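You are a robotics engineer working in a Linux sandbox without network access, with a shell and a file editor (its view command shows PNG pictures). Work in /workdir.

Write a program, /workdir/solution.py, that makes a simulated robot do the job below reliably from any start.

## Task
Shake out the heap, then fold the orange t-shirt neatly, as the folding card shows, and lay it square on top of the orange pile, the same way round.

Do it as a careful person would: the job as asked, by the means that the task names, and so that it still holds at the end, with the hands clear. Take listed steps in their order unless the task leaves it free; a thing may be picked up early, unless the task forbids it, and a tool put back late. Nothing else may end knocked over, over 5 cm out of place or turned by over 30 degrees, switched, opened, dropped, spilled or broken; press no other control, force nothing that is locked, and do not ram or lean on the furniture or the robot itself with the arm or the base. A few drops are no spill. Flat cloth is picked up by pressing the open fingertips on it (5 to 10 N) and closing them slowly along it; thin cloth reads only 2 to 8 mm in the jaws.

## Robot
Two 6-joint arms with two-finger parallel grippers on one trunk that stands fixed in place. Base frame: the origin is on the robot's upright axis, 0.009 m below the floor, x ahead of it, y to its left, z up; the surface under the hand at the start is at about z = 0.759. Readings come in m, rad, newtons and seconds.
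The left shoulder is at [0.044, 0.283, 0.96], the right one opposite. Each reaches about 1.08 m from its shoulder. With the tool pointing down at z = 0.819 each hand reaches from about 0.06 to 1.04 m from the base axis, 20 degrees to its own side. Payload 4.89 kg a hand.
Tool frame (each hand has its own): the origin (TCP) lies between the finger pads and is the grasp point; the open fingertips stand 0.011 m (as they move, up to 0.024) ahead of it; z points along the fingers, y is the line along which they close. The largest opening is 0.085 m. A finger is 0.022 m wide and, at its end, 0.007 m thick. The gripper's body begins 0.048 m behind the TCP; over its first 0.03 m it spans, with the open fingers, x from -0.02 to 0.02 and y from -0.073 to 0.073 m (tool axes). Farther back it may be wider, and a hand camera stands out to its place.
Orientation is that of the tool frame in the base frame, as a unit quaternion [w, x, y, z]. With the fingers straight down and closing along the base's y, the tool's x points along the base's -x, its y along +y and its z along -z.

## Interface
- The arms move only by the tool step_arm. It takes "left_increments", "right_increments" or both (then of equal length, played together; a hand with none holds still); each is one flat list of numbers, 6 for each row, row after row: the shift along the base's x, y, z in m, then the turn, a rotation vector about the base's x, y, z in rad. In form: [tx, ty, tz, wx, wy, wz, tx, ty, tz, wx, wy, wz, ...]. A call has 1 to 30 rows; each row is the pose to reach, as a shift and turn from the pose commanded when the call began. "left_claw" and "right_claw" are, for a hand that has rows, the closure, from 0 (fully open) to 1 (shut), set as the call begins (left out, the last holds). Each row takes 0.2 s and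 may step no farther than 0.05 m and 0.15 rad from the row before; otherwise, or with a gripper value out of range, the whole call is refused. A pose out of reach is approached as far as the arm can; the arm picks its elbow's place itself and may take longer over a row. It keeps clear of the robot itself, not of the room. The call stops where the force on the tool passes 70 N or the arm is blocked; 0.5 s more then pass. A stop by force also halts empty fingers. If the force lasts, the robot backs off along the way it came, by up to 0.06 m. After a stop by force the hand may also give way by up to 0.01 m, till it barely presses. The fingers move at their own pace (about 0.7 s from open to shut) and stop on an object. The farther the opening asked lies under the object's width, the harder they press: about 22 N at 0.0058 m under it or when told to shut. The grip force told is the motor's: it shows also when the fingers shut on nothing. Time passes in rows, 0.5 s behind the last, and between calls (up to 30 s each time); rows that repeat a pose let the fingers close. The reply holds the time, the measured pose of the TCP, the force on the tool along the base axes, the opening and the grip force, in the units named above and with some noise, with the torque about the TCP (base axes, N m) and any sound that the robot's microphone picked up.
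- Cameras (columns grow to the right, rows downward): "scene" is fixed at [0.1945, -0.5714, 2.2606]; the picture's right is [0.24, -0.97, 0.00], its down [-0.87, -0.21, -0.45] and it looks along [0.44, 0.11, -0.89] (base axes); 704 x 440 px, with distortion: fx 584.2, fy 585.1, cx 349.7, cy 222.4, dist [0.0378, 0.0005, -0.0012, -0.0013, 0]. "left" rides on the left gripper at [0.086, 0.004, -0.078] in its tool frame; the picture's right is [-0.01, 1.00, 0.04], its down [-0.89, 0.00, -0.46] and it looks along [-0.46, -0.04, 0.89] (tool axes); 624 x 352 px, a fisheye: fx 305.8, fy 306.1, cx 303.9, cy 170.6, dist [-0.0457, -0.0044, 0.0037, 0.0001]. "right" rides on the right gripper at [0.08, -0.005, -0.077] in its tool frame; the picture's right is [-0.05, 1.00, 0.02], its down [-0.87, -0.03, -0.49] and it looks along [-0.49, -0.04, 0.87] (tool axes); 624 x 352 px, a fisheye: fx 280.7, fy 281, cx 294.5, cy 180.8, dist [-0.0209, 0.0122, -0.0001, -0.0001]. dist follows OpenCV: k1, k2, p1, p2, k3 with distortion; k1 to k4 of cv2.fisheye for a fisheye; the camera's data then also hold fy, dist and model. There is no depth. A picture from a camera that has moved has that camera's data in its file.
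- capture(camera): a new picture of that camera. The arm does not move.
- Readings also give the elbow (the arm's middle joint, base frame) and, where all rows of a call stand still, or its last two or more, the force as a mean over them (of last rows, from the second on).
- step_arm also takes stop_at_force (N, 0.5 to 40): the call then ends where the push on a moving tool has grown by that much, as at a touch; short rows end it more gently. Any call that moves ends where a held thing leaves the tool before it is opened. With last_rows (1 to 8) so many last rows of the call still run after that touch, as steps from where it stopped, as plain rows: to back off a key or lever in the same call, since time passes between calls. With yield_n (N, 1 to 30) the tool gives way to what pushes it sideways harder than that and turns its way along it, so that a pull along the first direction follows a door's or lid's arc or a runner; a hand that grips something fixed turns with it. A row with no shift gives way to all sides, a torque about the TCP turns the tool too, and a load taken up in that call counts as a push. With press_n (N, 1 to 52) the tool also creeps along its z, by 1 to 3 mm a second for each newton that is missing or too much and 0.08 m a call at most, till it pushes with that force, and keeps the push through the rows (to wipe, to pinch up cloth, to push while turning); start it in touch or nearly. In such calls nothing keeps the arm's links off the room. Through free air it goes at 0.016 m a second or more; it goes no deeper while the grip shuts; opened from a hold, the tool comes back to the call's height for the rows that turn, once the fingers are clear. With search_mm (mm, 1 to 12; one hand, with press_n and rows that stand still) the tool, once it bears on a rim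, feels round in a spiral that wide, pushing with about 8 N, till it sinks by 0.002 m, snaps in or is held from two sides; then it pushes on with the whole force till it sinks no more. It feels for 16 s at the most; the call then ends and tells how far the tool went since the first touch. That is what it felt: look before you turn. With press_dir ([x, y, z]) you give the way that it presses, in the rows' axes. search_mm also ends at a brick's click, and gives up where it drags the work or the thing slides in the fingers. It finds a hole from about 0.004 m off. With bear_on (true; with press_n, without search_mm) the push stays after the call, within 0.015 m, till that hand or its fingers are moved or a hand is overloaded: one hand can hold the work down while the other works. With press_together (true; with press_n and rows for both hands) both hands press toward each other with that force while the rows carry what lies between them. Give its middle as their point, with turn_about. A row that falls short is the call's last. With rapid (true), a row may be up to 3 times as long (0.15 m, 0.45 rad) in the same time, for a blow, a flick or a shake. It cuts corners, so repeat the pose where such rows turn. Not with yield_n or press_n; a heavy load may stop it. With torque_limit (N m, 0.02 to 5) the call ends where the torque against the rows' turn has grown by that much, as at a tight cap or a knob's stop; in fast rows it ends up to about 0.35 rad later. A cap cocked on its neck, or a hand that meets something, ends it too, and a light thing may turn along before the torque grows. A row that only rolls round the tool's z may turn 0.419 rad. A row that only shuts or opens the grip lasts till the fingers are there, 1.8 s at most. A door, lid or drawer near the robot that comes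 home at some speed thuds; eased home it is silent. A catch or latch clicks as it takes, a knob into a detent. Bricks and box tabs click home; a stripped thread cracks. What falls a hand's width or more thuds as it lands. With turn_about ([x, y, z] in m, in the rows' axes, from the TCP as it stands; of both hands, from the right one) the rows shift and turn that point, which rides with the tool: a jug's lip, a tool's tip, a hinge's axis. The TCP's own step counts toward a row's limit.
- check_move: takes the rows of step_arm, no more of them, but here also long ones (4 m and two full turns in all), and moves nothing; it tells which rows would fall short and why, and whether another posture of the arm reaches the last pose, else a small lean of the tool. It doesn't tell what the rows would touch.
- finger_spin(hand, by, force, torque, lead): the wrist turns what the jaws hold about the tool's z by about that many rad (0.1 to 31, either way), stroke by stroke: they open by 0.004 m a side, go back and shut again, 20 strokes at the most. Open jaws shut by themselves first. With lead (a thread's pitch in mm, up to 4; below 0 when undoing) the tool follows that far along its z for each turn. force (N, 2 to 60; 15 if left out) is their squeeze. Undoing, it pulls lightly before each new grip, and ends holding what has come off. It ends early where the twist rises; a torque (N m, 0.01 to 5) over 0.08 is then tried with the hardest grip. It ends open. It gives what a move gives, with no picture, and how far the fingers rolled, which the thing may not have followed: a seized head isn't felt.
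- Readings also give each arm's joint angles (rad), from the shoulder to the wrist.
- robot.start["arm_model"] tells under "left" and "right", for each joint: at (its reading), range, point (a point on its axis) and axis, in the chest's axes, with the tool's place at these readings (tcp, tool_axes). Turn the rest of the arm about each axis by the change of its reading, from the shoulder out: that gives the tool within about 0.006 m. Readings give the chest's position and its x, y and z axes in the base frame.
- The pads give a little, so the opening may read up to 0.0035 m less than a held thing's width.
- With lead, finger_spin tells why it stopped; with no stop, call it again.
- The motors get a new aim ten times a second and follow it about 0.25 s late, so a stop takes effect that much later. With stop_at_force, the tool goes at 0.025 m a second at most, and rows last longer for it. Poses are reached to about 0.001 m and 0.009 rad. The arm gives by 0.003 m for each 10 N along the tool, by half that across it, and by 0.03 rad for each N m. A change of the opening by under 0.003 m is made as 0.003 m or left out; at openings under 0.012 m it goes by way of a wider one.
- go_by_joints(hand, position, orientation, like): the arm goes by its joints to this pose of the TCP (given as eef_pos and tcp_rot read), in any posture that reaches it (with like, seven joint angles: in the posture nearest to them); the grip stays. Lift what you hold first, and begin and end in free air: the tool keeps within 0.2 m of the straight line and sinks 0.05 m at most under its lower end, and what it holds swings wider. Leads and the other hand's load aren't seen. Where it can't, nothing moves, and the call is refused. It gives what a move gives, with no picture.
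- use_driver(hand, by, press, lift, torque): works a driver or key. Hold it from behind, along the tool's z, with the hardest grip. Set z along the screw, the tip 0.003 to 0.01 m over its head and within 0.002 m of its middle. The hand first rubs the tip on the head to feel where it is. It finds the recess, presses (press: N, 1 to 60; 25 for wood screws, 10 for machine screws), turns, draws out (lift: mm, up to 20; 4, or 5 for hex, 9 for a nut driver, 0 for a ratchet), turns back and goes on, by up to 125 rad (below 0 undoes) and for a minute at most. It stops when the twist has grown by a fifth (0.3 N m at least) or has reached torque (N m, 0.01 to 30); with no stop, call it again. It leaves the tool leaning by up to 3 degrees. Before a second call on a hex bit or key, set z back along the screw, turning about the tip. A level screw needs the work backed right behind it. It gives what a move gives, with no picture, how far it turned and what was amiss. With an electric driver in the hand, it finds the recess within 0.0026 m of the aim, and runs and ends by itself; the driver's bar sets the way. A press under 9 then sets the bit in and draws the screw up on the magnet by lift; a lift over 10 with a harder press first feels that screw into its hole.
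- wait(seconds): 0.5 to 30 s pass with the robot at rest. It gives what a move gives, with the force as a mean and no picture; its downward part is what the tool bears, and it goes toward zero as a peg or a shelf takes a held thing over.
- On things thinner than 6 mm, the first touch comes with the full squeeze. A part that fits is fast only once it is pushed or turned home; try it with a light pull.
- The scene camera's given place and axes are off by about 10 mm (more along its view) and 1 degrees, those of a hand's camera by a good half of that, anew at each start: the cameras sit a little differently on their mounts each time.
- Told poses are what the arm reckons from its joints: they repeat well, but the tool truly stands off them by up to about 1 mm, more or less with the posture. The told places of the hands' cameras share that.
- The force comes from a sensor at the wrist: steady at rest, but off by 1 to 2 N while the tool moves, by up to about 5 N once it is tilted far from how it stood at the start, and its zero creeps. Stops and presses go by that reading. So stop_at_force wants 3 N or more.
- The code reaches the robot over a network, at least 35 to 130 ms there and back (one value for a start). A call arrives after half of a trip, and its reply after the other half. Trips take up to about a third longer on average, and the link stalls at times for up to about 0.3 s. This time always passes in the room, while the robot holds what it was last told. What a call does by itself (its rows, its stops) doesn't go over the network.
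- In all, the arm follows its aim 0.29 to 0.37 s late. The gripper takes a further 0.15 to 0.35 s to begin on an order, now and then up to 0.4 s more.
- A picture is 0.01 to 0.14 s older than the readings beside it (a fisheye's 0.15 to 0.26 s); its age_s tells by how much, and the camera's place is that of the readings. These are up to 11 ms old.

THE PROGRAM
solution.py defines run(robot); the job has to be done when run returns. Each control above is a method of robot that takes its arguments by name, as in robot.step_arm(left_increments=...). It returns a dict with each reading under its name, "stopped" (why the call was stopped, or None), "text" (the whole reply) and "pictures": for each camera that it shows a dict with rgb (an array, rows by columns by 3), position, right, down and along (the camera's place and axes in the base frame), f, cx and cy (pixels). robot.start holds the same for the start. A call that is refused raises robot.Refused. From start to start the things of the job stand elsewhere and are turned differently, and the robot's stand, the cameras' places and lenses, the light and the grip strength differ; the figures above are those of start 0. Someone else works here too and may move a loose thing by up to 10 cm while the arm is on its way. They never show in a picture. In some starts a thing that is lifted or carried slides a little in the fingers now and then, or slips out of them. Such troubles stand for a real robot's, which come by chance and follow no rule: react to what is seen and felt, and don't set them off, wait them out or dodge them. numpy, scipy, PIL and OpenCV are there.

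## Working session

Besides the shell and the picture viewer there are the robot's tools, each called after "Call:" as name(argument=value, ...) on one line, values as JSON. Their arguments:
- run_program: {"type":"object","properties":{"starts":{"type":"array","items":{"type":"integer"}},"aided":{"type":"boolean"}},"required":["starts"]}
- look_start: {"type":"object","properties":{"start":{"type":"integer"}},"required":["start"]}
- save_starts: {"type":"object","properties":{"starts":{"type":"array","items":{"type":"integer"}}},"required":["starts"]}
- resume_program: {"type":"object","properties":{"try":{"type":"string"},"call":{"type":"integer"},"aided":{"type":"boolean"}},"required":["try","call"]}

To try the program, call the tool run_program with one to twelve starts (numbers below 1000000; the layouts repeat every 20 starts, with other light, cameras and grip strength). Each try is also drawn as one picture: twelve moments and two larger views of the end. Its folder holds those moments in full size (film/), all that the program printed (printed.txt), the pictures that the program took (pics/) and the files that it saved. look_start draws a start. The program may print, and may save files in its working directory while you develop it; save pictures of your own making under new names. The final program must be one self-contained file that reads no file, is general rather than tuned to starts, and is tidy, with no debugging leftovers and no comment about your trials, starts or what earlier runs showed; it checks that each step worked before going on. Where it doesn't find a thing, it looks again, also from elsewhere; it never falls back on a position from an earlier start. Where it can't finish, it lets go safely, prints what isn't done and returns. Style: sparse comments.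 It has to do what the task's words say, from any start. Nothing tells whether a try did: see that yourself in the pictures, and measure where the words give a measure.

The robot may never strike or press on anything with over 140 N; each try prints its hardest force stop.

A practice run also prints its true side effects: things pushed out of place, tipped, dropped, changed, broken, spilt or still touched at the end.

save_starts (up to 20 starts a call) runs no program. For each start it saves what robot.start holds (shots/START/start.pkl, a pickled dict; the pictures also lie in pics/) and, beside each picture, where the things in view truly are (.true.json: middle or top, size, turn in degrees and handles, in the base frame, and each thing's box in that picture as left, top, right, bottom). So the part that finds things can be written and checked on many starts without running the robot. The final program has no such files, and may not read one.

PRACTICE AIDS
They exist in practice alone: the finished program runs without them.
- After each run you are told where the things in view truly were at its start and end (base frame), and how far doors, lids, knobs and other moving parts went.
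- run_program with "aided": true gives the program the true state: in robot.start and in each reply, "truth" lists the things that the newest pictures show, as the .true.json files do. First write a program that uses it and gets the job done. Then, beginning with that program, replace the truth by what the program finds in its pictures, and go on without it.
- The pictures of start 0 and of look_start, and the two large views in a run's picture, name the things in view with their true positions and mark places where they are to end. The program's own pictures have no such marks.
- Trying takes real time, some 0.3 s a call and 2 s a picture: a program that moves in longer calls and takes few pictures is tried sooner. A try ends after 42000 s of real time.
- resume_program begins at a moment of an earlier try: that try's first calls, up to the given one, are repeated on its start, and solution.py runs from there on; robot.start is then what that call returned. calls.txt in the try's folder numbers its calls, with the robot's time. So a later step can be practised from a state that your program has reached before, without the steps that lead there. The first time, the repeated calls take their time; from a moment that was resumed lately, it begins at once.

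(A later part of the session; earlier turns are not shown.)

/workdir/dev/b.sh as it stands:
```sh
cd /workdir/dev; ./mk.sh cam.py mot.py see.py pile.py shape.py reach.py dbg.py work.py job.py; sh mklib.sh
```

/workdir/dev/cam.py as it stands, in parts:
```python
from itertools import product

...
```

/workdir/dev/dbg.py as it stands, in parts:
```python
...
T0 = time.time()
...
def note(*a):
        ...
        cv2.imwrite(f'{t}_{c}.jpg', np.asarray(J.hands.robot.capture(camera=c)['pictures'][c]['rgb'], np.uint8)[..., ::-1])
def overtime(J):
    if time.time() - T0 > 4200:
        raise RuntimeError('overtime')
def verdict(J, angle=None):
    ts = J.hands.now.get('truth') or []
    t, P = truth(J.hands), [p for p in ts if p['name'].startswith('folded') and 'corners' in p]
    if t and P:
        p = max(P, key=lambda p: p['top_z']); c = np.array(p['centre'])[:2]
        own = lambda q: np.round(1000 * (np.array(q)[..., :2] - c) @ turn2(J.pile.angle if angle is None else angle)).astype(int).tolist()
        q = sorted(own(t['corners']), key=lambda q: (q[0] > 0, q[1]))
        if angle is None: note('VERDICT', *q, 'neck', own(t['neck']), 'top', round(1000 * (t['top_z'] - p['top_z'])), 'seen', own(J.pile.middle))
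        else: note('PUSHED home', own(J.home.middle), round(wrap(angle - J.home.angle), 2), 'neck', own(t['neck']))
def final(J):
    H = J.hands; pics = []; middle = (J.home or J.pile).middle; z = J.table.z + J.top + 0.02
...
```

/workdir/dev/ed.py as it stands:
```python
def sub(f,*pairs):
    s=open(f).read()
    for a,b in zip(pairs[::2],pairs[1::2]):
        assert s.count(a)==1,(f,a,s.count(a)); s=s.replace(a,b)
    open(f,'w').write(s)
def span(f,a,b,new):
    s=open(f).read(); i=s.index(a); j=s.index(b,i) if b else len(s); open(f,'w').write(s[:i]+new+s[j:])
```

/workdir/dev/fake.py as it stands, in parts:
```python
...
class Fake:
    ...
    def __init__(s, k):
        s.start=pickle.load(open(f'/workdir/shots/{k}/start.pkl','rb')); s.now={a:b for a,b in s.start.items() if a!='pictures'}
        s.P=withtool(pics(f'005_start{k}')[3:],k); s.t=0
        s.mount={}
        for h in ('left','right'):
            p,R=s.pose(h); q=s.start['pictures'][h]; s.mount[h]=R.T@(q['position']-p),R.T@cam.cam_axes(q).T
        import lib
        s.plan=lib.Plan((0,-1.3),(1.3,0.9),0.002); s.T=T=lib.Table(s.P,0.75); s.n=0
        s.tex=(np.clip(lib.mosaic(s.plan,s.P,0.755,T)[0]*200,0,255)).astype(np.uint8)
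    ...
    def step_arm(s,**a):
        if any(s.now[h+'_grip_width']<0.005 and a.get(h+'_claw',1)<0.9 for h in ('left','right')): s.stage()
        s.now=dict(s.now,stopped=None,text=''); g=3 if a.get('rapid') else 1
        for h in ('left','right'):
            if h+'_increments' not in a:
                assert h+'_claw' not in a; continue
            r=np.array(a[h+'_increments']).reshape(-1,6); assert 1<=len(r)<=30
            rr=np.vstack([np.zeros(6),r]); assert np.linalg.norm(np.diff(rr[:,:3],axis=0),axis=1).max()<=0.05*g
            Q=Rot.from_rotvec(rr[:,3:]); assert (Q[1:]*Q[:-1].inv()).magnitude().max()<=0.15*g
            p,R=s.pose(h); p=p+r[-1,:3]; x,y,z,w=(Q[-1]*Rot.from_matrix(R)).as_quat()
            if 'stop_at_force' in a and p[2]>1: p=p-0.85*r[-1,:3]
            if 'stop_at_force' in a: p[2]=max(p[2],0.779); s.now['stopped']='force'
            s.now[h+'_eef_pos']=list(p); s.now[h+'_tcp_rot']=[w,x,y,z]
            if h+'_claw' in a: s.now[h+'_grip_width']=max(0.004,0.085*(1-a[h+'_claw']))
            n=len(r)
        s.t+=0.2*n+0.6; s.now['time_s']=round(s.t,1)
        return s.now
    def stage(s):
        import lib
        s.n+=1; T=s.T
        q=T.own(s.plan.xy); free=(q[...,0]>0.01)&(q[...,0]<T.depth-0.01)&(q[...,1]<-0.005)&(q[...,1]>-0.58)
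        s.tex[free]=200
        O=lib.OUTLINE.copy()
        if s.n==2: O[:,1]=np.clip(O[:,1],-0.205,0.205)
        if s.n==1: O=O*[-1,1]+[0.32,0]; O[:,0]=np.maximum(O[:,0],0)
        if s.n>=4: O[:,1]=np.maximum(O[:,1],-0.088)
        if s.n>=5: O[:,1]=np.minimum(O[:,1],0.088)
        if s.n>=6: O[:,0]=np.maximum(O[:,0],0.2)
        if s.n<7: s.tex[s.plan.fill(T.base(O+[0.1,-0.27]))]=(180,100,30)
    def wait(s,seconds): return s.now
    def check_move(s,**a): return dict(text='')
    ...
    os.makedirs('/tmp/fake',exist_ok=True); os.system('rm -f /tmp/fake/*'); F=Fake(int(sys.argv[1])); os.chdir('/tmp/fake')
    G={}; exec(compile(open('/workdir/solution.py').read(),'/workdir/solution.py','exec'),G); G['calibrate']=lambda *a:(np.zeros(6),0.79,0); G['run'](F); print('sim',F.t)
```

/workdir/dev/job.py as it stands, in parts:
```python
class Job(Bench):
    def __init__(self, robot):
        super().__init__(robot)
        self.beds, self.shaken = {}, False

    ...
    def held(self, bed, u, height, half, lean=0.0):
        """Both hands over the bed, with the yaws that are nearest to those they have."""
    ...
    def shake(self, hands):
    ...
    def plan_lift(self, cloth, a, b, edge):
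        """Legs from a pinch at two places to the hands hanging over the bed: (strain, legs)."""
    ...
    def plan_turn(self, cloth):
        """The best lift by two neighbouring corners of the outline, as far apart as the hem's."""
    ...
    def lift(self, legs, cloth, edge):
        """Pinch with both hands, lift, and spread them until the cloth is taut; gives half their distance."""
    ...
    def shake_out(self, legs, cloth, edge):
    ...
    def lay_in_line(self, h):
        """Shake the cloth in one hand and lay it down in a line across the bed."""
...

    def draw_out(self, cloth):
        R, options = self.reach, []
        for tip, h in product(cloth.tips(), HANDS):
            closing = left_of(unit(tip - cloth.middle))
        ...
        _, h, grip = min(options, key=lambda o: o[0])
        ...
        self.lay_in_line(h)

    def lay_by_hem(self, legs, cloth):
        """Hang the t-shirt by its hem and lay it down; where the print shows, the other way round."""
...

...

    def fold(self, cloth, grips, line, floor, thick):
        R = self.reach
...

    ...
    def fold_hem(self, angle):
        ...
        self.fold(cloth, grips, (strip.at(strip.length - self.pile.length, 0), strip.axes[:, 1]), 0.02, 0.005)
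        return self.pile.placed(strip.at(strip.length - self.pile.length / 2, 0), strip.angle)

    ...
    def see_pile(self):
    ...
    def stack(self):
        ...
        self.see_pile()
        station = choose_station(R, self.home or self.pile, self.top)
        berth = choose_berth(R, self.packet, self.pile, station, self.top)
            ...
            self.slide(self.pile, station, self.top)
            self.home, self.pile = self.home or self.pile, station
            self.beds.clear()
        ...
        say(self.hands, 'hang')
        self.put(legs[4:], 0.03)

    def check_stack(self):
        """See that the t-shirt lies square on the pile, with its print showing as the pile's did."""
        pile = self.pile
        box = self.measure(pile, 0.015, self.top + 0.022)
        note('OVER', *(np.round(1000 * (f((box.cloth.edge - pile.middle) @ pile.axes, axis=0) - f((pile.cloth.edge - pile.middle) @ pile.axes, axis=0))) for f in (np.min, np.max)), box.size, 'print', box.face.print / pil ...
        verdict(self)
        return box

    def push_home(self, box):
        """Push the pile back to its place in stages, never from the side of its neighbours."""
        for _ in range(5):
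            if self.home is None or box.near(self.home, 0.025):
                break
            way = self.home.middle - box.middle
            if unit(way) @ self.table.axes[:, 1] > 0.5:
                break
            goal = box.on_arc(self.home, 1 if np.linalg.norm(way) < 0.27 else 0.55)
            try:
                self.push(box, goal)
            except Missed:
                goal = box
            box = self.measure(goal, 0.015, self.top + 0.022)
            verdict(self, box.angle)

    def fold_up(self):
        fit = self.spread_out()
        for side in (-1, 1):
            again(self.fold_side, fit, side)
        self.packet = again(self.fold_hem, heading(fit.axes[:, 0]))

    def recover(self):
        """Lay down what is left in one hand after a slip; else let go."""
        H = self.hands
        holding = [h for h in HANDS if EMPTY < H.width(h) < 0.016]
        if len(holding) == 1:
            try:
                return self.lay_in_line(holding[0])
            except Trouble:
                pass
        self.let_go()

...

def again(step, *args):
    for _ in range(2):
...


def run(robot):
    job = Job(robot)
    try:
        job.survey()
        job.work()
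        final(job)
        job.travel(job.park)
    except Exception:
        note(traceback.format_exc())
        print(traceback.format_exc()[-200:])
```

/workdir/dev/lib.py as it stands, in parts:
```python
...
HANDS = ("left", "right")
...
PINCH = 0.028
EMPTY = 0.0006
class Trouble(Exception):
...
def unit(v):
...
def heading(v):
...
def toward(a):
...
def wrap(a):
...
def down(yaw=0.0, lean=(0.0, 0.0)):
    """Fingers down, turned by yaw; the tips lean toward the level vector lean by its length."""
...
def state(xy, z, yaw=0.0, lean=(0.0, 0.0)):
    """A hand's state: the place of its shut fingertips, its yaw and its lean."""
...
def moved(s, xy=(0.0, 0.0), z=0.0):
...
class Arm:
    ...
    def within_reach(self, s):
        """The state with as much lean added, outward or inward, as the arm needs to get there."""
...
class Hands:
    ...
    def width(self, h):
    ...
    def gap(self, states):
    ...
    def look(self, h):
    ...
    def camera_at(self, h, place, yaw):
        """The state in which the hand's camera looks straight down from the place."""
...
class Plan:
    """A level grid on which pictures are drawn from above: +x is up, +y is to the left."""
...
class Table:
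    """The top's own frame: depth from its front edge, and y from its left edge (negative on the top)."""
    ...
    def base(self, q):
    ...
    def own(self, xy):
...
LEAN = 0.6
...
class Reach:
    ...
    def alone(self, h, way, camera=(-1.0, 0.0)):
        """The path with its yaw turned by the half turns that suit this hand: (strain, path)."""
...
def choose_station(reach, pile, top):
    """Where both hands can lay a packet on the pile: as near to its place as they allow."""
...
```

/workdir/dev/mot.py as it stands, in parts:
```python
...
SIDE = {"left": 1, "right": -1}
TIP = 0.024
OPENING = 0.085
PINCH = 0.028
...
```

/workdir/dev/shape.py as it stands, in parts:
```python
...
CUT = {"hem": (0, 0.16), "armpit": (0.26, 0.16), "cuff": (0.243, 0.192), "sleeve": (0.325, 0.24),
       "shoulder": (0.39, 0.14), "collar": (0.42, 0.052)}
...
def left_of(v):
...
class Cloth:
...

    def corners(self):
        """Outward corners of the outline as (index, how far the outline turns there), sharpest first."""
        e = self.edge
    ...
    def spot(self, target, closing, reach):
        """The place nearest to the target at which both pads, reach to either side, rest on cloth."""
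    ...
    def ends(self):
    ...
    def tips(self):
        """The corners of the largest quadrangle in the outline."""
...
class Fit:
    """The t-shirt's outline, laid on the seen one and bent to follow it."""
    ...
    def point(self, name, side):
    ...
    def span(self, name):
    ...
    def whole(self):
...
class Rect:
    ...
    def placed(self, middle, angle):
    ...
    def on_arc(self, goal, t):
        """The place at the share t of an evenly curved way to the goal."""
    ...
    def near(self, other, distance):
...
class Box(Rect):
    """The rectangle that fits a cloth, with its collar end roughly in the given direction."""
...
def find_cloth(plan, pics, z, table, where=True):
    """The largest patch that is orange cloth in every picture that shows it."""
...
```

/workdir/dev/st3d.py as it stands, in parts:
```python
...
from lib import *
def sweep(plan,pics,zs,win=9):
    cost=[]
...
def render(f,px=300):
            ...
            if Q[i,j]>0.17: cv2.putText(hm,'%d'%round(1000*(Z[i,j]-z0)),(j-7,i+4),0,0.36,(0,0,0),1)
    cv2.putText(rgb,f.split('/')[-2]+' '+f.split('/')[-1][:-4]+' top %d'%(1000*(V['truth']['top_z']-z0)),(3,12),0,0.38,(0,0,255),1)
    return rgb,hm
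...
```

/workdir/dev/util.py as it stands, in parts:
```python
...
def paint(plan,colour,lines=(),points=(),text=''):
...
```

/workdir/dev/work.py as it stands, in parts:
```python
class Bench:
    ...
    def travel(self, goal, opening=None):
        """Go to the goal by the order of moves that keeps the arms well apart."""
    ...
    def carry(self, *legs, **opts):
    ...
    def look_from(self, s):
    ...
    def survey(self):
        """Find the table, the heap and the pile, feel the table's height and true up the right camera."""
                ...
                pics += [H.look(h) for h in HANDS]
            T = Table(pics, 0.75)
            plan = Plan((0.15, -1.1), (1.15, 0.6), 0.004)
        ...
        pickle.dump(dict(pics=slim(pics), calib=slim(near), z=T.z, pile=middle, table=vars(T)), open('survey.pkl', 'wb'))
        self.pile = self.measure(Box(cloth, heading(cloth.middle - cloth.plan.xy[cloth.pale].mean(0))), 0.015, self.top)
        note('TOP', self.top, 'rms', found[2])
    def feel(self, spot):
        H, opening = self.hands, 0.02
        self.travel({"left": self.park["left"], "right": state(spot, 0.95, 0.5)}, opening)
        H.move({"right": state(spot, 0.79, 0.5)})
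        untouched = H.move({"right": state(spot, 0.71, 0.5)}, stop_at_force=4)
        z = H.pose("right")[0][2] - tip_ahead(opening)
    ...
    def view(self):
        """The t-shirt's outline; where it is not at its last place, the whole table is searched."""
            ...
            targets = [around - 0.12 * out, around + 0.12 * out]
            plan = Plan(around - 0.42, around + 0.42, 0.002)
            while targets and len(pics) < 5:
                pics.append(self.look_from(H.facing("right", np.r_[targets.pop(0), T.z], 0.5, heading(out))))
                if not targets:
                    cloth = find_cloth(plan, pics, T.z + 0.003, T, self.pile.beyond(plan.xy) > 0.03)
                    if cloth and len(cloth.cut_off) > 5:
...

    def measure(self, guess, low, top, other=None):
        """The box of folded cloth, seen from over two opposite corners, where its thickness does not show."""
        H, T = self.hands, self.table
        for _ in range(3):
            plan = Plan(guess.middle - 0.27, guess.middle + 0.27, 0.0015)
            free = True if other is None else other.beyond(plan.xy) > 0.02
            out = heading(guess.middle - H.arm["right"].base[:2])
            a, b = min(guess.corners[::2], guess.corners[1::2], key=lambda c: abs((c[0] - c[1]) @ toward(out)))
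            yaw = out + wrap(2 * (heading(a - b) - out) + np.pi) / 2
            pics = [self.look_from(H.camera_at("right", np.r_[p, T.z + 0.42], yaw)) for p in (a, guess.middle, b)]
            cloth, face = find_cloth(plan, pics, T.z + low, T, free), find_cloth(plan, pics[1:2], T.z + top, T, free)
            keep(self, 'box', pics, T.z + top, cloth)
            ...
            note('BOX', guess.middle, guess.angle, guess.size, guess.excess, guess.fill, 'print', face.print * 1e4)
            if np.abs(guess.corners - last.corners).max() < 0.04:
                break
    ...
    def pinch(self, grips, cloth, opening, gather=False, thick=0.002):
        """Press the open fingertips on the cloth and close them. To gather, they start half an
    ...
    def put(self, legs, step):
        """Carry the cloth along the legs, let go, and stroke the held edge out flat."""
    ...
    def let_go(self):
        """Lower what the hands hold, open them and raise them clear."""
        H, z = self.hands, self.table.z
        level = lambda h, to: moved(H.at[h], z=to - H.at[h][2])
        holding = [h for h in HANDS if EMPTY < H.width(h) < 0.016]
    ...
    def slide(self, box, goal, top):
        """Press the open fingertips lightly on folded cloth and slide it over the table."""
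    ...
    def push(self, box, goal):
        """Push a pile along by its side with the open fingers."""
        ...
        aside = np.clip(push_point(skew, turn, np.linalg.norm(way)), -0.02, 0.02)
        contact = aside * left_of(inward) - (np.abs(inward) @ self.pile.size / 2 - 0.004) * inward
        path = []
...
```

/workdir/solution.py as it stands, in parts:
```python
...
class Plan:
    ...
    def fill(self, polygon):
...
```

View /workdir/runs/018_start47/film.png

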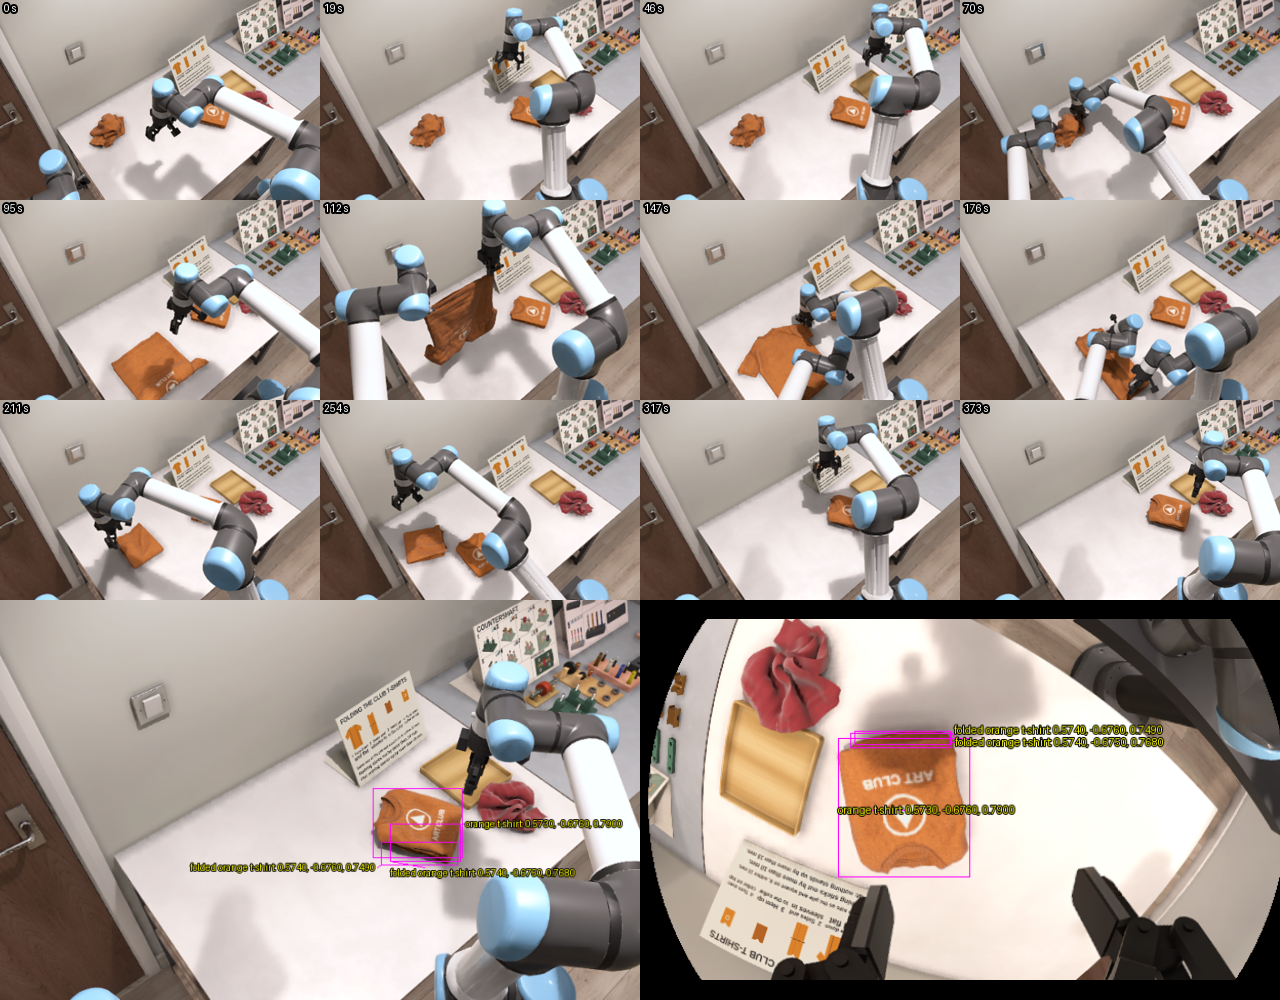

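```bash
cd /workdir/dev && python3 - <<'E'
from ed import *
span('job.py','    def lay_by_hem(','    def fold(self','''    def sweep(self, bed, half):
        """Lower the hanging t-shirt so that its shoulders are dragged as they land, and the sleeves trail out."""
        T = self.table
        room = (T.depth - T.own([bed.at(0, v) for v in (-half, half)])[:, 0].max()) / (bed.axes[:, 0] @ T.axes[:, 0])
        at = lambda u, height, lean=0.0: self.held(bed, u, height, half, lean)
        drag = [dict(at(0.25, 0.26, 0.15), step=0.04), dict(at(0.16, 0.17, 0.3), step=0.035)]
        if room < 0:
            self.carry(at(0.52, 0.42), *drag)
        elif variant(self):
            u = min(0.68, room - 0.04) - 0.2
            note('FLING', u)
            self.carry(*[at(u - 0.16, 0.5)] * 3)
            self.carry(at(u - 0.08, 0.47), at(u, 0.44), at(u, 0.38), at(u - 0.01, 0.32), *drag, rapid=True)
        else:
            u = min(0.6, room - 0.11)
            note('SWEEP', u)
            self.carry(at(u, 0.43), at(u, 0.385), *drag)

    def lay_by_hem(self, legs, cloth):
        """Hang the t-shirt by its hem and lay it down; where the print shows, the other way round."""
        H, T = self.hands, self.table
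        half = self.lift(legs, cloth, True)
        if not self.shaken:
            self.shake(HANDS)
        for way in (1, -1):
            bed = self.bed(way)
            self.sweep(bed, half)
            plan = Plan(bed.at(0.3, 0) - 0.32, bed.at(0.3, 0) + 0.32, 0.003)
            pics = [H.look(h) for h in HANDS]
            lying = find_cloth(plan, pics, T.z + 0.003, T, ((plan.xy - bed.origin) @ bed.axes[:, 0] > 0.21) & (self.pile.beyond(plan.xy) > 0.06))
            note('HALF', lying and lying.print * 1e4)
            if way < 0 or not lying or lying.print < 0.0008:
                break
            self.carry(self.held(bed, 0.3, 0.52, half))
        self.put([self.held(bed, 0.07, 0.06, half, 0.3), self.held(bed, 0.02, 0.006, half, LEAN)], 0.035)
        self.around = bed.at(0.21, 0)

    def spread_out(self):
        """Work on the heap until the t-shirt lies flat and face down."""
        lifts, lays, slid = 0, 0, False
        for _ in range(14):
            cloth = self.view()
            fit = Fit(cloth)
            note('FIT', fit.miss, fit.span("hem"), fit.span("sleeve"))
            overtime(self)
            if lays and fit.whole() and cloth.print < 0.0008 and fit.span("sleeve") > (0.46 if lays == 1 else 0.39):
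                return fit
            try:
                hem = [fit.point("hem", side) for side in (1, -1)] if fit.whole() else cloth.hem(2 * CUT["hem"][1])
                strain, legs = self.plan_lift(cloth, *hem, True) if hem and lays < 2 else (np.inf, None)
                if strain < 2.5:
                    self.lay_by_hem(legs, cloth)
                    lays += 1
                    continue
                strain, legs = self.plan_turn(cloth) if lifts else self.plan_lift(cloth, *cloth.ends(), False)
                note('strain', strain)
                if strain > 1.2 and cloth.area < 0.045 and not slid:
                    heap = Box(cloth, 0)
                    self.slide(heap, heap.placed(self.bed().at(0.32, 0), heap.angle), 0.03)
                    self.around, slid = self.bed().at(0.32, 0), True
                elif strain < 2.5 and (lifts == 0 or (cloth.area > 0.05 and lifts < 3)):
                    self.shake_out(legs, cloth, lifts > 0)
                    lifts, lays = lifts + 1, 0
                else:
                    self.lay_in_line(self.take_one(cloth, cloth.tips(), 0))
                    lifts, lays = 0, 0
            except Missed:
                continue
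        raise Trouble("the t-shirt does not lie flat")

''')
span('job.py','    def draw_out(','    def sweep(','''    def take_one(self, cloth, places, floor):
        """Pinch with one hand at the outermost of the places that it reaches well; gives the hand."""
        R, options = self.reach, []
        for tip, h in product(places, HANDS):
            closing = left_of(toward(heading(tip - cloth.middle)))
            strain, way = R.alone(h, [R.grip(cloth.spot(tip, closing, PINCH / 2), floor, closing)])
            options.append((strain - 20 * np.linalg.norm(tip - cloth.middle), h, way[0]))
        _, h, grip = min(options, key=lambda o: o[0])
        self.pinch({h: grip}, cloth, PINCH, thick=0.008)
        return h

''')
span('job.py','    def check_stack(','def again(','''    def check_stack(self):
        """See that the t-shirt lies square on the pile, with its print showing as the pile's did."""
        pile = self.pile
        box = self.measure(pile, 0.015, self.top + 0.022)
        reach = lambda cloth: (cloth.edge @ np.c_[-pile.axes, pile.axes]).max(0)
        over = reach(box.cloth) - reach(pile.cloth)
        note('OVER', np.round(1000 * over), box.size, 'print', box.face.print / pile.face.print, np.round(1000 * (box.face.mark() - pile.face.mark()) @ pile.axes))
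        verdict(self)
        if over.max() > 0.028 or box.face.print < 0.6 * pile.face.print or np.linalg.norm(box.face.mark() - pile.face.mark()) > 0.035:
            raise Trouble("the t-shirt does not lie square on the pile")
        self.pile = box

    def push_home(self, other=None):
        """Push the pile back to its place in stages, never from the side of its neighbours."""
        for _ in range(6):
            way = self.home.middle - self.pile.middle
            if self.pile.near(self.home, 0.025) or unit(way) @ self.table.axes[:, 1] > 0.5:
                break
            goal = self.pile.on_arc(self.home, 1 if np.linalg.norm(way) < 0.27 else 0.55)
            try:
                self.push(self.pile, goal)
            except Missed:
                goal = self.pile
            self.pile = self.measure(goal, 0.015, self.top + 0.022 * self.stacked, other)
            self.beds.clear()
            verdict(self, self.pile.angle)

    def fold_up(self):
        fit = self.spread_out()
        for side in (-1, 1):
            again(self.fold_side, fit, side)
        self.packet = again(self.fold_hem, heading(fit.axes[:, 0]))

    def set_aside(self, h):
        """Lift the t-shirt in one hand and lower it in a heap, well away from the pile."""
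        T = self.table
        spots = T.base(list(product((0.3, 0.2, 0.4, 0.5), (-0.2, -0.35))))
        self.around = max(spots, key=lambda p: min(0.22, self.pile.beyond(p)))
        s = self.hands.at[h]
        self.carry({h: moved(s, z=T.z + 0.56 - s[2])})
        self.travel({**self.park, h: state(self.around, T.z + 0.56, s[3])})
        self.let_go()

    def recover(self):
        """Free the hands, and get the t-shirt off the pile and the pile home for a new beginning."""
        H, self.shaken = self.hands, False
        holding = [h for h in HANDS if EMPTY < H.width(h) < 0.016]
        away = not self.pile.near(self.home, 0.06)
        if len(holding) == 1:
            (self.set_aside if away else self.lay_in_line)(holding[0])
        else:
            self.let_go()
        if self.stacked:
            cloth = self.measure(self.pile, 0.015, self.top).cloth
            self.set_aside(again(self.take_one, cloth, [self.pile.at(0.6 * self.pile.length, 0)], self.top + 0.01))
            self.stacked = False
        if away:
            cloth = self.view()
            beyond = self.pile.beyond(cloth.edge)
            if beyond.min() < 0.04:
                self.set_aside(again(self.take_one, cloth, [cloth.edge[beyond.argmax()]], 0))
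                cloth = self.view()
            self.packet = Box(cloth, 0)
            self.see_pile()
            self.push_home(self.packet)

    def work(self):
        self.survey()
        for tries_left in (3, 2, 1, 0):
            try:
                self.fold_up()
                again(self.stack)
                self.check_stack()
                break
            except Trouble:
                note('TROUBLE', traceback.format_exc()[-100:].replace('\\n', ' '))
                if not tries_left:
                    raise
                self.recover()
        self.push_home()
        if not self.pile.near(self.home, 0.05):
            raise Trouble("the pile is not back in its place")


''')
sub('job.py','self.beds, self.shaken = {}, False','self.beds, self.shaken, self.stacked = {}, False, False',
 'choose_station(R, self.home or self.pile, self.top)','choose_station(R, self.home, self.top)',
 'self.home, self.pile = self.home or self.pile, station','self.pile = station',
 "        self.put(legs[4:], 0.03)\n","        self.put(legs[4:], 0.03)\n        self.stacked = True\n",
 "        job.survey()\n","")
sub('work.py','self.pile = self.measure(Box(cloth, heading(cloth.middle - cloth.plan.xy[cloth.pale].mean(0))), 0.015, self.top)','self.pile = self.home = self.measure(Box(cloth, heading(cloth.middle - cloth.mark())), 0.015, self.top)',
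 'np.abs(inward) @ self.pile.size / 2','np.abs(inward) @ self.home.size / 2',
 '''            out = heading(guess.middle - H.arm["right"].base[:2])
            a, b = min(guess.corners[::2], guess.corners[1::2], key=lambda c: abs((c[0] - c[1]) @ toward(out)))
            yaw = out + wrap(2 * (heading(a - b) - out) + np.pi) / 2
            pics = [self.look_from(H.camera_at("right", np.r_[p, T.z + 0.42], yaw)) for p in (a, guess.middle, b)]
''','''            pics = [self.look_from(s) for s in self.viewpoints(guess)]
''',
 '''    def measure(self, guess, low, top, other=None):
        """The box of folded cloth, seen from over two opposite corners, where its thickness does not show."""
        H, T = self.hands, self.table
''','''    def viewpoints(self, rect):
        """Camera states along the diagonal over which the arm can best look straight down."""
        H, arm, options = self.hands, self.hands.arm["right"], []
        out = heading(rect.middle - arm.base[:2])
        for a, b in zip(rect.corners, np.roll(rect.corners, 2, 0)):
            turn = wrap(heading(a - b) + np.pi / 2 - out)
            way = [H.camera_at("right", np.r_[p, self.table.z + 0.42], out + turn) for p in (a, rect.middle, b)]
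            costs = [np.linalg.norm(arm.within_reach(s) - s) + self.reach.strain("right", s)
                     + 30 * max(0, 0.03 - H.gap({**self.park, "right": s})) for s in way]
            options.append((sum(costs) + 0.05 * abs(turn), way))
        return min(options, key=lambda o: o[0])[1]

    def measure(self, guess, low, top, other=None):
        """The box of folded cloth, seen from over two opposite corners, where its thickness does not show."""
        T = self.table
''',
 'if np.abs(guess.corners - last.corners).max() < 0.04:','if np.abs(guess.corners - last.corners).max() < 0.04 and len(cloth.cut_off) < 10:',
 '''            plan = Plan(around - 0.42, around + 0.42, 0.002)
''','''            plan = Plan(around - 0.42, around + 0.42, 0.002)
            free = (self.pile.beyond(plan.xy) > 0.03) & ((plan.xy - self.home.middle) @ T.axes[:, 1] > -0.1)
''','T, self.pile.beyond(plan.xy) > 0.03)','T, free)')
sub('shape.py','''    def corners(self):
        """Outward''','''    def mark(self):
        return self.plan.xy[self.pale].mean(0) if self.print else self.middle

    def corners(self):
        """Outward''')
sub('dbg.py','def overtime(J):\n    if time.time() - T0 > 4200:','''def variant(J):
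    return int(J.hands.robot.start['pictures']['right']['f'] * 10 + 0.5) % 2
def overtime(J):
    if J.hands.now['time_s'] > 420:''',
"    ts = J.hands.now.get('truth') or []\n","    ts = J.hands.now.get('truth') or []\n    if angle is not None: note('PUSH', np.round(1000 * (J.pile.middle - J.home.middle)), round(wrap(angle - J.home.angle), 2), J.pile.size)\n",
"        else: note('PUSHED home', own(J.home.middle), round(wrap(angle - J.home.angle), 2), 'neck', own(t['neck']))\n","")
sub('fake.py','if s.n>=4:','if s.n>=3:','if s.n>=5:','if s.n>=4:','if s.n>=6:','if s.n>=5:','if s.n<7:','if s.n<6:',"        if s.n==2: O[:,1]=np.clip(O[:,1],-0.205,0.205)\n","")
sub('st3d.py',"+' top %d'%(1000*(V['truth']['top_z']-z0))","")
E
sh b.sh; for k in 0 7; do python3 fake.py $k; grep -v '^==\|^BOX' /tmp/fake/notes.txt | cut -c1-200 | tail -32; done
```

```text
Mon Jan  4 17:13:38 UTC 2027
~^^^^^^^^^^^^^^^^^^^^^^^^^^^^^^^^^^^^^^^^^
  File "/workdir/solution.py", line 1130, in measure
    raise Trouble("the folded cloth is not where it was")
Trouble: the folded cloth is not where it was

sim 209.79999999999993
Traceback (most recent call last):
  File "/workdir/solution.py", line 1542, in work
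    again(self.stack)
    ~~~~~^^^^^^^^^^^^
  File "/workdir/solution.py", line 1558, in again
    return step(*args)
  File "/workdir/solution.py", line 1459, in stack
    self.see_packet()
    ~~~~~~~~~~~~~~~^^
  File "/workdir/solution.py", line 1439, in see_packet
    raise Trouble("the t-shirt is not folded neatly")
Trouble: the t-shirt is not folded neatly

During handling of the above exception, another exception occurred:

Traceback (most recent call last):
  File "/workdir/solution.py", line 1568, in run
    job.work()
    ~~~~~~~~^^
  File "/workdir/solution.py", line 1549, in work
    self.recover()
    ~~~~~~~~~~~~^^
  File "/workdir/solution.py", line 1534, in recover
    self.see_pile()
    ~~~~~~~~~~~~~^^
  File "/workdir/solution.py", line 1442, in see_pile
    self.pile = self.measure(self.pile, 0.015, self.top, self.packet)
                ~~~~~~~~~~~~^^^^^^^^^^^^^^^^^^^^^^^^^^^^^^^^^^^^^^^^^
  File "/workdir/solution.py", line 1130, in measure
    raise Trouble("the folded cloth is not where it was")
Trouble: the folded cloth is not where it was

~^^^^^^^^^^^^^^^^^^^^^^^^^^^^^^^^^^^^^^^^^
  File "/workdir/solution.py", line 1130, in measure
    raise Trouble("the folded cloth is not where it was")
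Trouble: the folded cloth is not where it was

sim 224.0
Traceback (most recent call last):
  File "/workdir/solution.py", line 1542, in work
    again(self.stack)
    ~~~~~^^^^^^^^^^^^
  File "/workdir/solution.py", line 1558, in again
    return step(*args)
  File "/workdir/solution.py", line 1459, in stack
    self.see_packet()
    ~~~~~~~~~~~~~~~^^
  File "/workdir/solution.py", line 1439, in see_packet
    raise Trouble("the t-shirt is not folded neatly")
Trouble: the t-shirt is not folded neatly

During handling of the above exception, another exception occurred:

Traceback (most recent call last):
  File "/workdir/solution.py", line 1568, in run
    job.work()
    ~~~~~~~~^^
  File "/workdir/solution.py", line 1549, in work
    self.recover()
    ~~~~~~~~~~~~^^
  File "/workdir/solution.py", line 1534, in recover
    self.see_pile()
    ~~~~~~~~~~~~~^^
  File "/workdir/solution.py", line 1442, in see_pile
    self.pile = self.measure(self.pile, 0.015, self.top, self.packet)
                ~~~~~~~~~~~~^^^^^^^^^^^^^^^^^^^^^^^^^^^^^^^^^^^^^^^^^
  File "/workdir/solution.py", line 1130, in measure
    raise Trouble("the folded cloth is not where it was")
Trouble: the folded cloth is not where it was
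```

```bash
cd /workdir/dev && python3 - <<'E'
from ed import *
span('fake.py','    def stage(s):','    def wait(','''    def paint(s):
        import lib
        T=s.T; q=T.own(s.plan.xy); s.tex[(q[...,0]>0.01)&(q[...,0]<T.depth-0.01)&(q[...,1]<-0.005)&(q[...,1]>-0.95)]=200
        s.tex[s.plan.fill(s.pile.corners)]=(180,100,30); s.tex[s.plan.fill(s.shirt)]=(180,100,30)
        s.tex[np.linalg.norm(s.plan.xy-s.pile.at(0.08,0),axis=-1)<0.025]=200
''')
sub('fake.py',"        if any(s.now[h+'_grip_width']<0.005 and a.get(h+'_claw',1)<0.9 for h in ('left','right')): s.stage()\n",
"        for h in ('left','right'):\n            if 0<s.now[h+'_grip_width']<0.005 and s.rng.random()<s.slip: s.now[h+'_grip_width']=0.0\n")
span('fake.py',"    G={}; exec",None,'''    G={}; exec(compile(open('/workdir/solution.py').read(),'/workdir/solution.py','exec'),G); G['calibrate']=lambda *a:(np.zeros(6),0.79,0); G['overtime']=lambda J:0
    F.slip=float(sys.argv[2]) if len(sys.argv)>2 else 0; F.rng=np.random.default_rng(int(sys.argv[1])); O=G['OUTLINE']; Job=G['Job']
    def after(name,f):
        old=getattr(Job,name)
        def new(J,*a,**k):
            r=old(J,*a,**k); f(J,*a); F.paint(); return r
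        setattr(Job,name,new)
    def lay(J,Q): F.own=Q; F.shirt=Q@J.bed().axes.T+J.bed().origin
    def first(J): F.pile=J.pile; F.shirt=G['Rect'](J.around,2,0.24,0.13).corners
    def shift(J,box,goal,*a):
        if np.linalg.norm(box.middle-F.pile.middle)<0.06:
            if J.stacked: F.shirt=(F.shirt-F.pile.middle)@F.pile.axes@goal.axes.T+goal.middle
            F.pile=F.pile.placed(goal.middle,goal.angle)
        else: F.shirt=(F.shirt-box.middle)@box.axes@goal.axes.T+goal.middle
    def stacked(J): F.shirt=F.pile.corners+(0.04 if F.rng.random()<F.slip*10 else 0.004)
    def heap(J,h): F.shirt=G['Rect'](J.around,2,0.24,0.13).corners
    after('survey',first); after('slide',shift); after('push',shift); after('stack',stacked); after('set_aside',heap); after('lay_in_line',heap)
    after('shake_out',lambda J,*a:lay(J,np.maximum(O*[-1,1]+[0.32,0],[0,-1])))
    after('lay_by_hem',lambda J,*a:lay(J,O))
    after('fold_side',lambda J,f,side:lay(J,np.clip(O,[0,-0.088],[1,0.088 if side>0 else 1])))
    after('fold_hem',lambda J,*a:lay(J,np.clip(O,[0.2,-0.088],[1,0.088])))
    G['run'](F); print('sim',F.t)
''')
E
cat > f.sh <<'E'
cd /workdir/dev; for a in "$@"; do python3 fake.py $a | tail -3; [ -f /tmp/fake/notes.txt ] && grep '^TROUBLE\|^Trouble\|Error\|^FLING\|^SWEEP\|^OVER\|^PUSH\|NO ROUTE' /tmp/fake/notes.txt | cut -c1-150; done
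E
time sh f.sh 0 7 "1 0.03" "4 0.02" "12 0.015"
```

```text
sim 253.79999999999998
FLING 0.3820000000000002
OVER [1. 0. 1. 6.] [0.195 0.165] print 0.8942675159235668 [ 1. -0.]
PUSH [-83. 107.] -0.0 [0.194 0.164]
PUSH [2. 2.] -0.01 [0.194 0.166]
sim 260.8
SWEEP 0.5615033996724001
OVER [0. 0. 3. 4.] [0.189 0.168] print 0.8975672215108834 [1. 0.]
PUSH [-36. 191.] -0.27 [0.19  0.168]
PUSH [0. 2.] 0.0 [0.189 0.168]
sim 286.39999999999986
TROUBLE e("the t-shirt slipped or the way was blocked") Trouble: the t-shirt slipped or the way was blocked 
SWEEP 0.5026712794079734
OVER [0. 0. 3. 5.] [0.188 0.17 ] print 0.9001297016861219 [1. 0.]
PUSH [1. 3.] 0.0 [0.186 0.168]
sim 244.20000000000002
FLING 0.3587920384018441
OVER [ 0. -0.  1.  6.] [0.183 0.161] print 0.8991060025542784 [ 1. -0.]
PUSH [1. 2.] 0.0 [0.185 0.161]
sim 245.7999999999999
FLING 0.3169815593884538
OVER [1. 1. 2. 5.] [0.188 0.165] print 0.889873417721519 [1. 0.]
PUSH [2. 2.] -0.0 [0.189 0.166]
real	1m18.394s
user	1m39.599s
sys	0m1.395s
```

```bash
cd /workdir/dev && sed -i 's/F.slip\*10/float(os.environ.get("BAD",0))/' fake.py && time BAD=0.6 sh f.sh "2 0.0" "6 0.02" "8 0.05" "14 0.06" "15 0.04" "16 0.06" "18 0.05"| cut -c1-110 | grep -v '^FLING\|^SWEEP'
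```

```text
sim 254.59999999999994
OVER [3. 0. 0. 5.] [0.194 0.165] print 0.8940568475452196 [ 1. -0.]
PUSH [-72. 119.] -0.27 [0.193 0.165]
PUSH [1. 2.] -0.0 [0.193 0.165]
Trouble: the t-shirt is not folded neatly

sim 577.3999999999996
TROUBLE e("the t-shirt slipped or the way was blocked") Trouble: the t-shirt slipped or the way was blocked 
OVER [-0. -2. 20. 55.] [0.202 0.21 ] print 0.8952745849297573 [2. 4.]
TROUBLE "the t-shirt does not lie square on the pile") Trouble: the t-shirt does not lie square on the pile 
PUSH [ 26. 161.] -0.26 [0.185 0.16 ]
PUSH [0. 0.] 0.0 [0.185 0.16 ]
TROUBLE ket     raise Trouble("the t-shirt is not folded neatly") Trouble: the t-shirt is not folded neatly 
TROUBLE ket     raise Trouble("the t-shirt is not folded neatly") Trouble: the t-shirt is not folded neatly 
Trouble: the t-shirt is not folded neatly
Trouble: the t-shirt slipped or the way was blocked

sim 548.5999999999997
TROUBLE e("the t-shirt slipped or the way was blocked") Trouble: the t-shirt slipped or the way was blocked 
OVER [-1. -1. 44. 37.] [0.226 0.191] print 0.8908629441624365 [4. 2.]
TROUBLE "the t-shirt does not lie square on the pile") Trouble: the t-shirt does not lie square on the pile 
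PUSH [ 13. 216.] -0.14 [0.186 0.157]
PUSH [-0. -0.] -0.01 [0.186 0.157]
TROUBLE ket     raise Trouble("the t-shirt is not folded neatly") Trouble: the t-shirt is not folded neatly 
TROUBLE e("the t-shirt slipped or the way was blocked") Trouble: the t-shirt slipped or the way was blocked 
Trouble: the t-shirt slipped or the way was blocked
Trouble: the t-shirt slipped or the way was blocked

sim 123.8
TROUBLE e("the t-shirt slipped or the way was blocked") Trouble: the t-shirt slipped or the way was blocked 
Trouble: the t-shirt slipped or the way was blocked
Trouble: the t-shirt slipped or the way was blocked
Trouble: the t-shirt slipped or the way was blocked

sim 261.2000000000001
TROUBLE e("the t-shirt slipped or the way was blocked") Trouble: the t-shirt slipped or the way was blocked 
TROUBLE e("the t-shirt slipped or the way was blocked") Trouble: the t-shirt slipped or the way was blocked 
TROUBLE e("the t-shirt slipped or the way was blocked") Trouble: the t-shirt slipped or the way was blocked 
TROUBLE e("the t-shirt slipped or the way was blocked") Trouble: the t-shirt slipped or the way was blocked 
Trouble: the t-shirt slipped or the way was blocked
Trouble: the t-shirt slipped or the way was blocked

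sim 63.99999999999999
TROUBLE e("the t-shirt slipped or the way was blocked") Trouble: the t-shirt slipped or the way was blocked 
Trouble: the t-shirt slipped or the way was blocked
Trouble: the t-shirt slipped or the way was blocked
Trouble: the t-shirt slipped or the way was blocked

sim 190.6
TROUBLE e("the t-shirt slipped or the way was blocked") Trouble: the t-shirt slipped or the way was blocked 
TROUBLE e("the t-shirt slipped or the way was blocked") Trouble: the t-shirt slipped or the way was blocked 
TROUBLE e("the t-shirt slipped or the way was blocked") Trouble: the t-shirt slipped or the way was blocked 
TROUBLE e("the t-shirt slipped or the way was blocked") Trouble: the t-shirt slipped or the way was blocked 
Trouble: the t-shirt slipped or the way was blocked
real	1m38.339s
user	2m9.373s
sys	0m1.898s
```

```bash
cd /workdir/dev && python3 - <<'E'
from ed import *
span('job.py','    def work(self):','def again(','''    def work(self):
        self.survey()
        fault = None
        for _ in range(5):
            try:
                if fault:
                    self.recover()
                self.fold_up()
                again(self.stack)
                self.check_stack()
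                fault = None
                break
            except Trouble as trouble:
                note('TROUBLE', trouble, [f.name for f in traceback.extract_tb(trouble.__traceback__)][-3:])
                fault = trouble
        if not self.stacked:
            self.recover()
        self.push_home()
        if fault or not self.pile.near(self.home, 0.05):
            raise fault or Trouble("the pile is not back in its place")


''')
span('job.py','def run(robot):',None,'''def run(robot):
    job = Job(robot)
    try:
        job.work()
        final(job)
        print("Done: the t-shirt lies folded on the orange pile.")
    except (Trouble, robot.Refused) as trouble:
        note(traceback.format_exc())
        print(f"Not done: {trouble}." + ("" if job.stacked else " The t-shirt is not on the pile."))
        with suppress(robot.Refused):
            job.let_go()
    with suppress(Trouble, robot.Refused):
        job.travel(job.park)
''')
s=open('job.py').read()
for a in ('width','length','size'): s=s.replace('self.pile.'+a,'self.home.'+a)
s=s.replace('self.pile.placed(strip','self.home.placed(strip')
open('job.py','w').write(s)
sub('cam.py','from itertools','from contextlib import suppress\nfrom itertools')
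sub('work.py','H, z = self.hands, self.table.z\n','H, z = self.hands, self.table.z if self.table else TABLE\n','Table(pics, 0.75)','Table(pics, TABLE)',
 'state(spot, 0.95, 0.5)','state(spot, TABLE + 0.2, 0.5)','state(spot, 0.79, 0.5)','state(spot, TABLE + 0.04, 0.5)','state(spot, 0.71, 0.5)','state(spot, TABLE - 0.04, 0.5)')
sub('mot.py','TIP = 0.024\n','TABLE = 0.75\nTIP = 0.024\n')
E
sh b.sh; time BAD=0.5 sh f.sh "6 0.02" "14 0.04" "16 0.04"| cut -c1-130 | grep -v '^FLING\|^SWEEP'
```

```text
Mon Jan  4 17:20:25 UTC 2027
Done: the t-shirt lies folded on the orange pile.
sim 314.19999999999976
TROUBLE the t-shirt slipped or the way was blocked ['lay_by_hem', 'lift', 'carry']
OVER [ 1.  0. -1.  5.] [0.187 0.166] print 0.8939974457215836 [ 1. -0.]
PUSH [ 28. 165.] -0.27 [0.187 0.165]
PUSH [0. 3.] 0.0 [0.186 0.166]
Done: the t-shirt lies folded on the orange pile.
sim 323.59999999999974
TROUBLE the t-shirt slipped or the way was blocked ['fold', 'put', 'carry']
TROUBLE the t-shirt slipped or the way was blocked ['lay_in_line', 'put', 'carry']
OVER [0. 0. 5. 5.] [0.195 0.175] print 0.8785982478097621 [1. 0.]
PUSH [-52. 219.] -0.41 [0.194 0.175]
PUSH [-0.  2.] -0.0 [0.194 0.174]
Done: the t-shirt lies folded on the orange pile.
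sim 279.9999999999999
TROUBLE the t-shirt slipped or the way was blocked ['shake_out', 'lift', 'carry']
OVER [0. 0. 5. 3.] [0.195 0.164] print 0.8989769820971867 [ 1. -0.]
PUSH [1. 2.] 0.0 [0.194 0.163]
real	0m46.643s
user	1m1.472s
sys	0m0.680s
```

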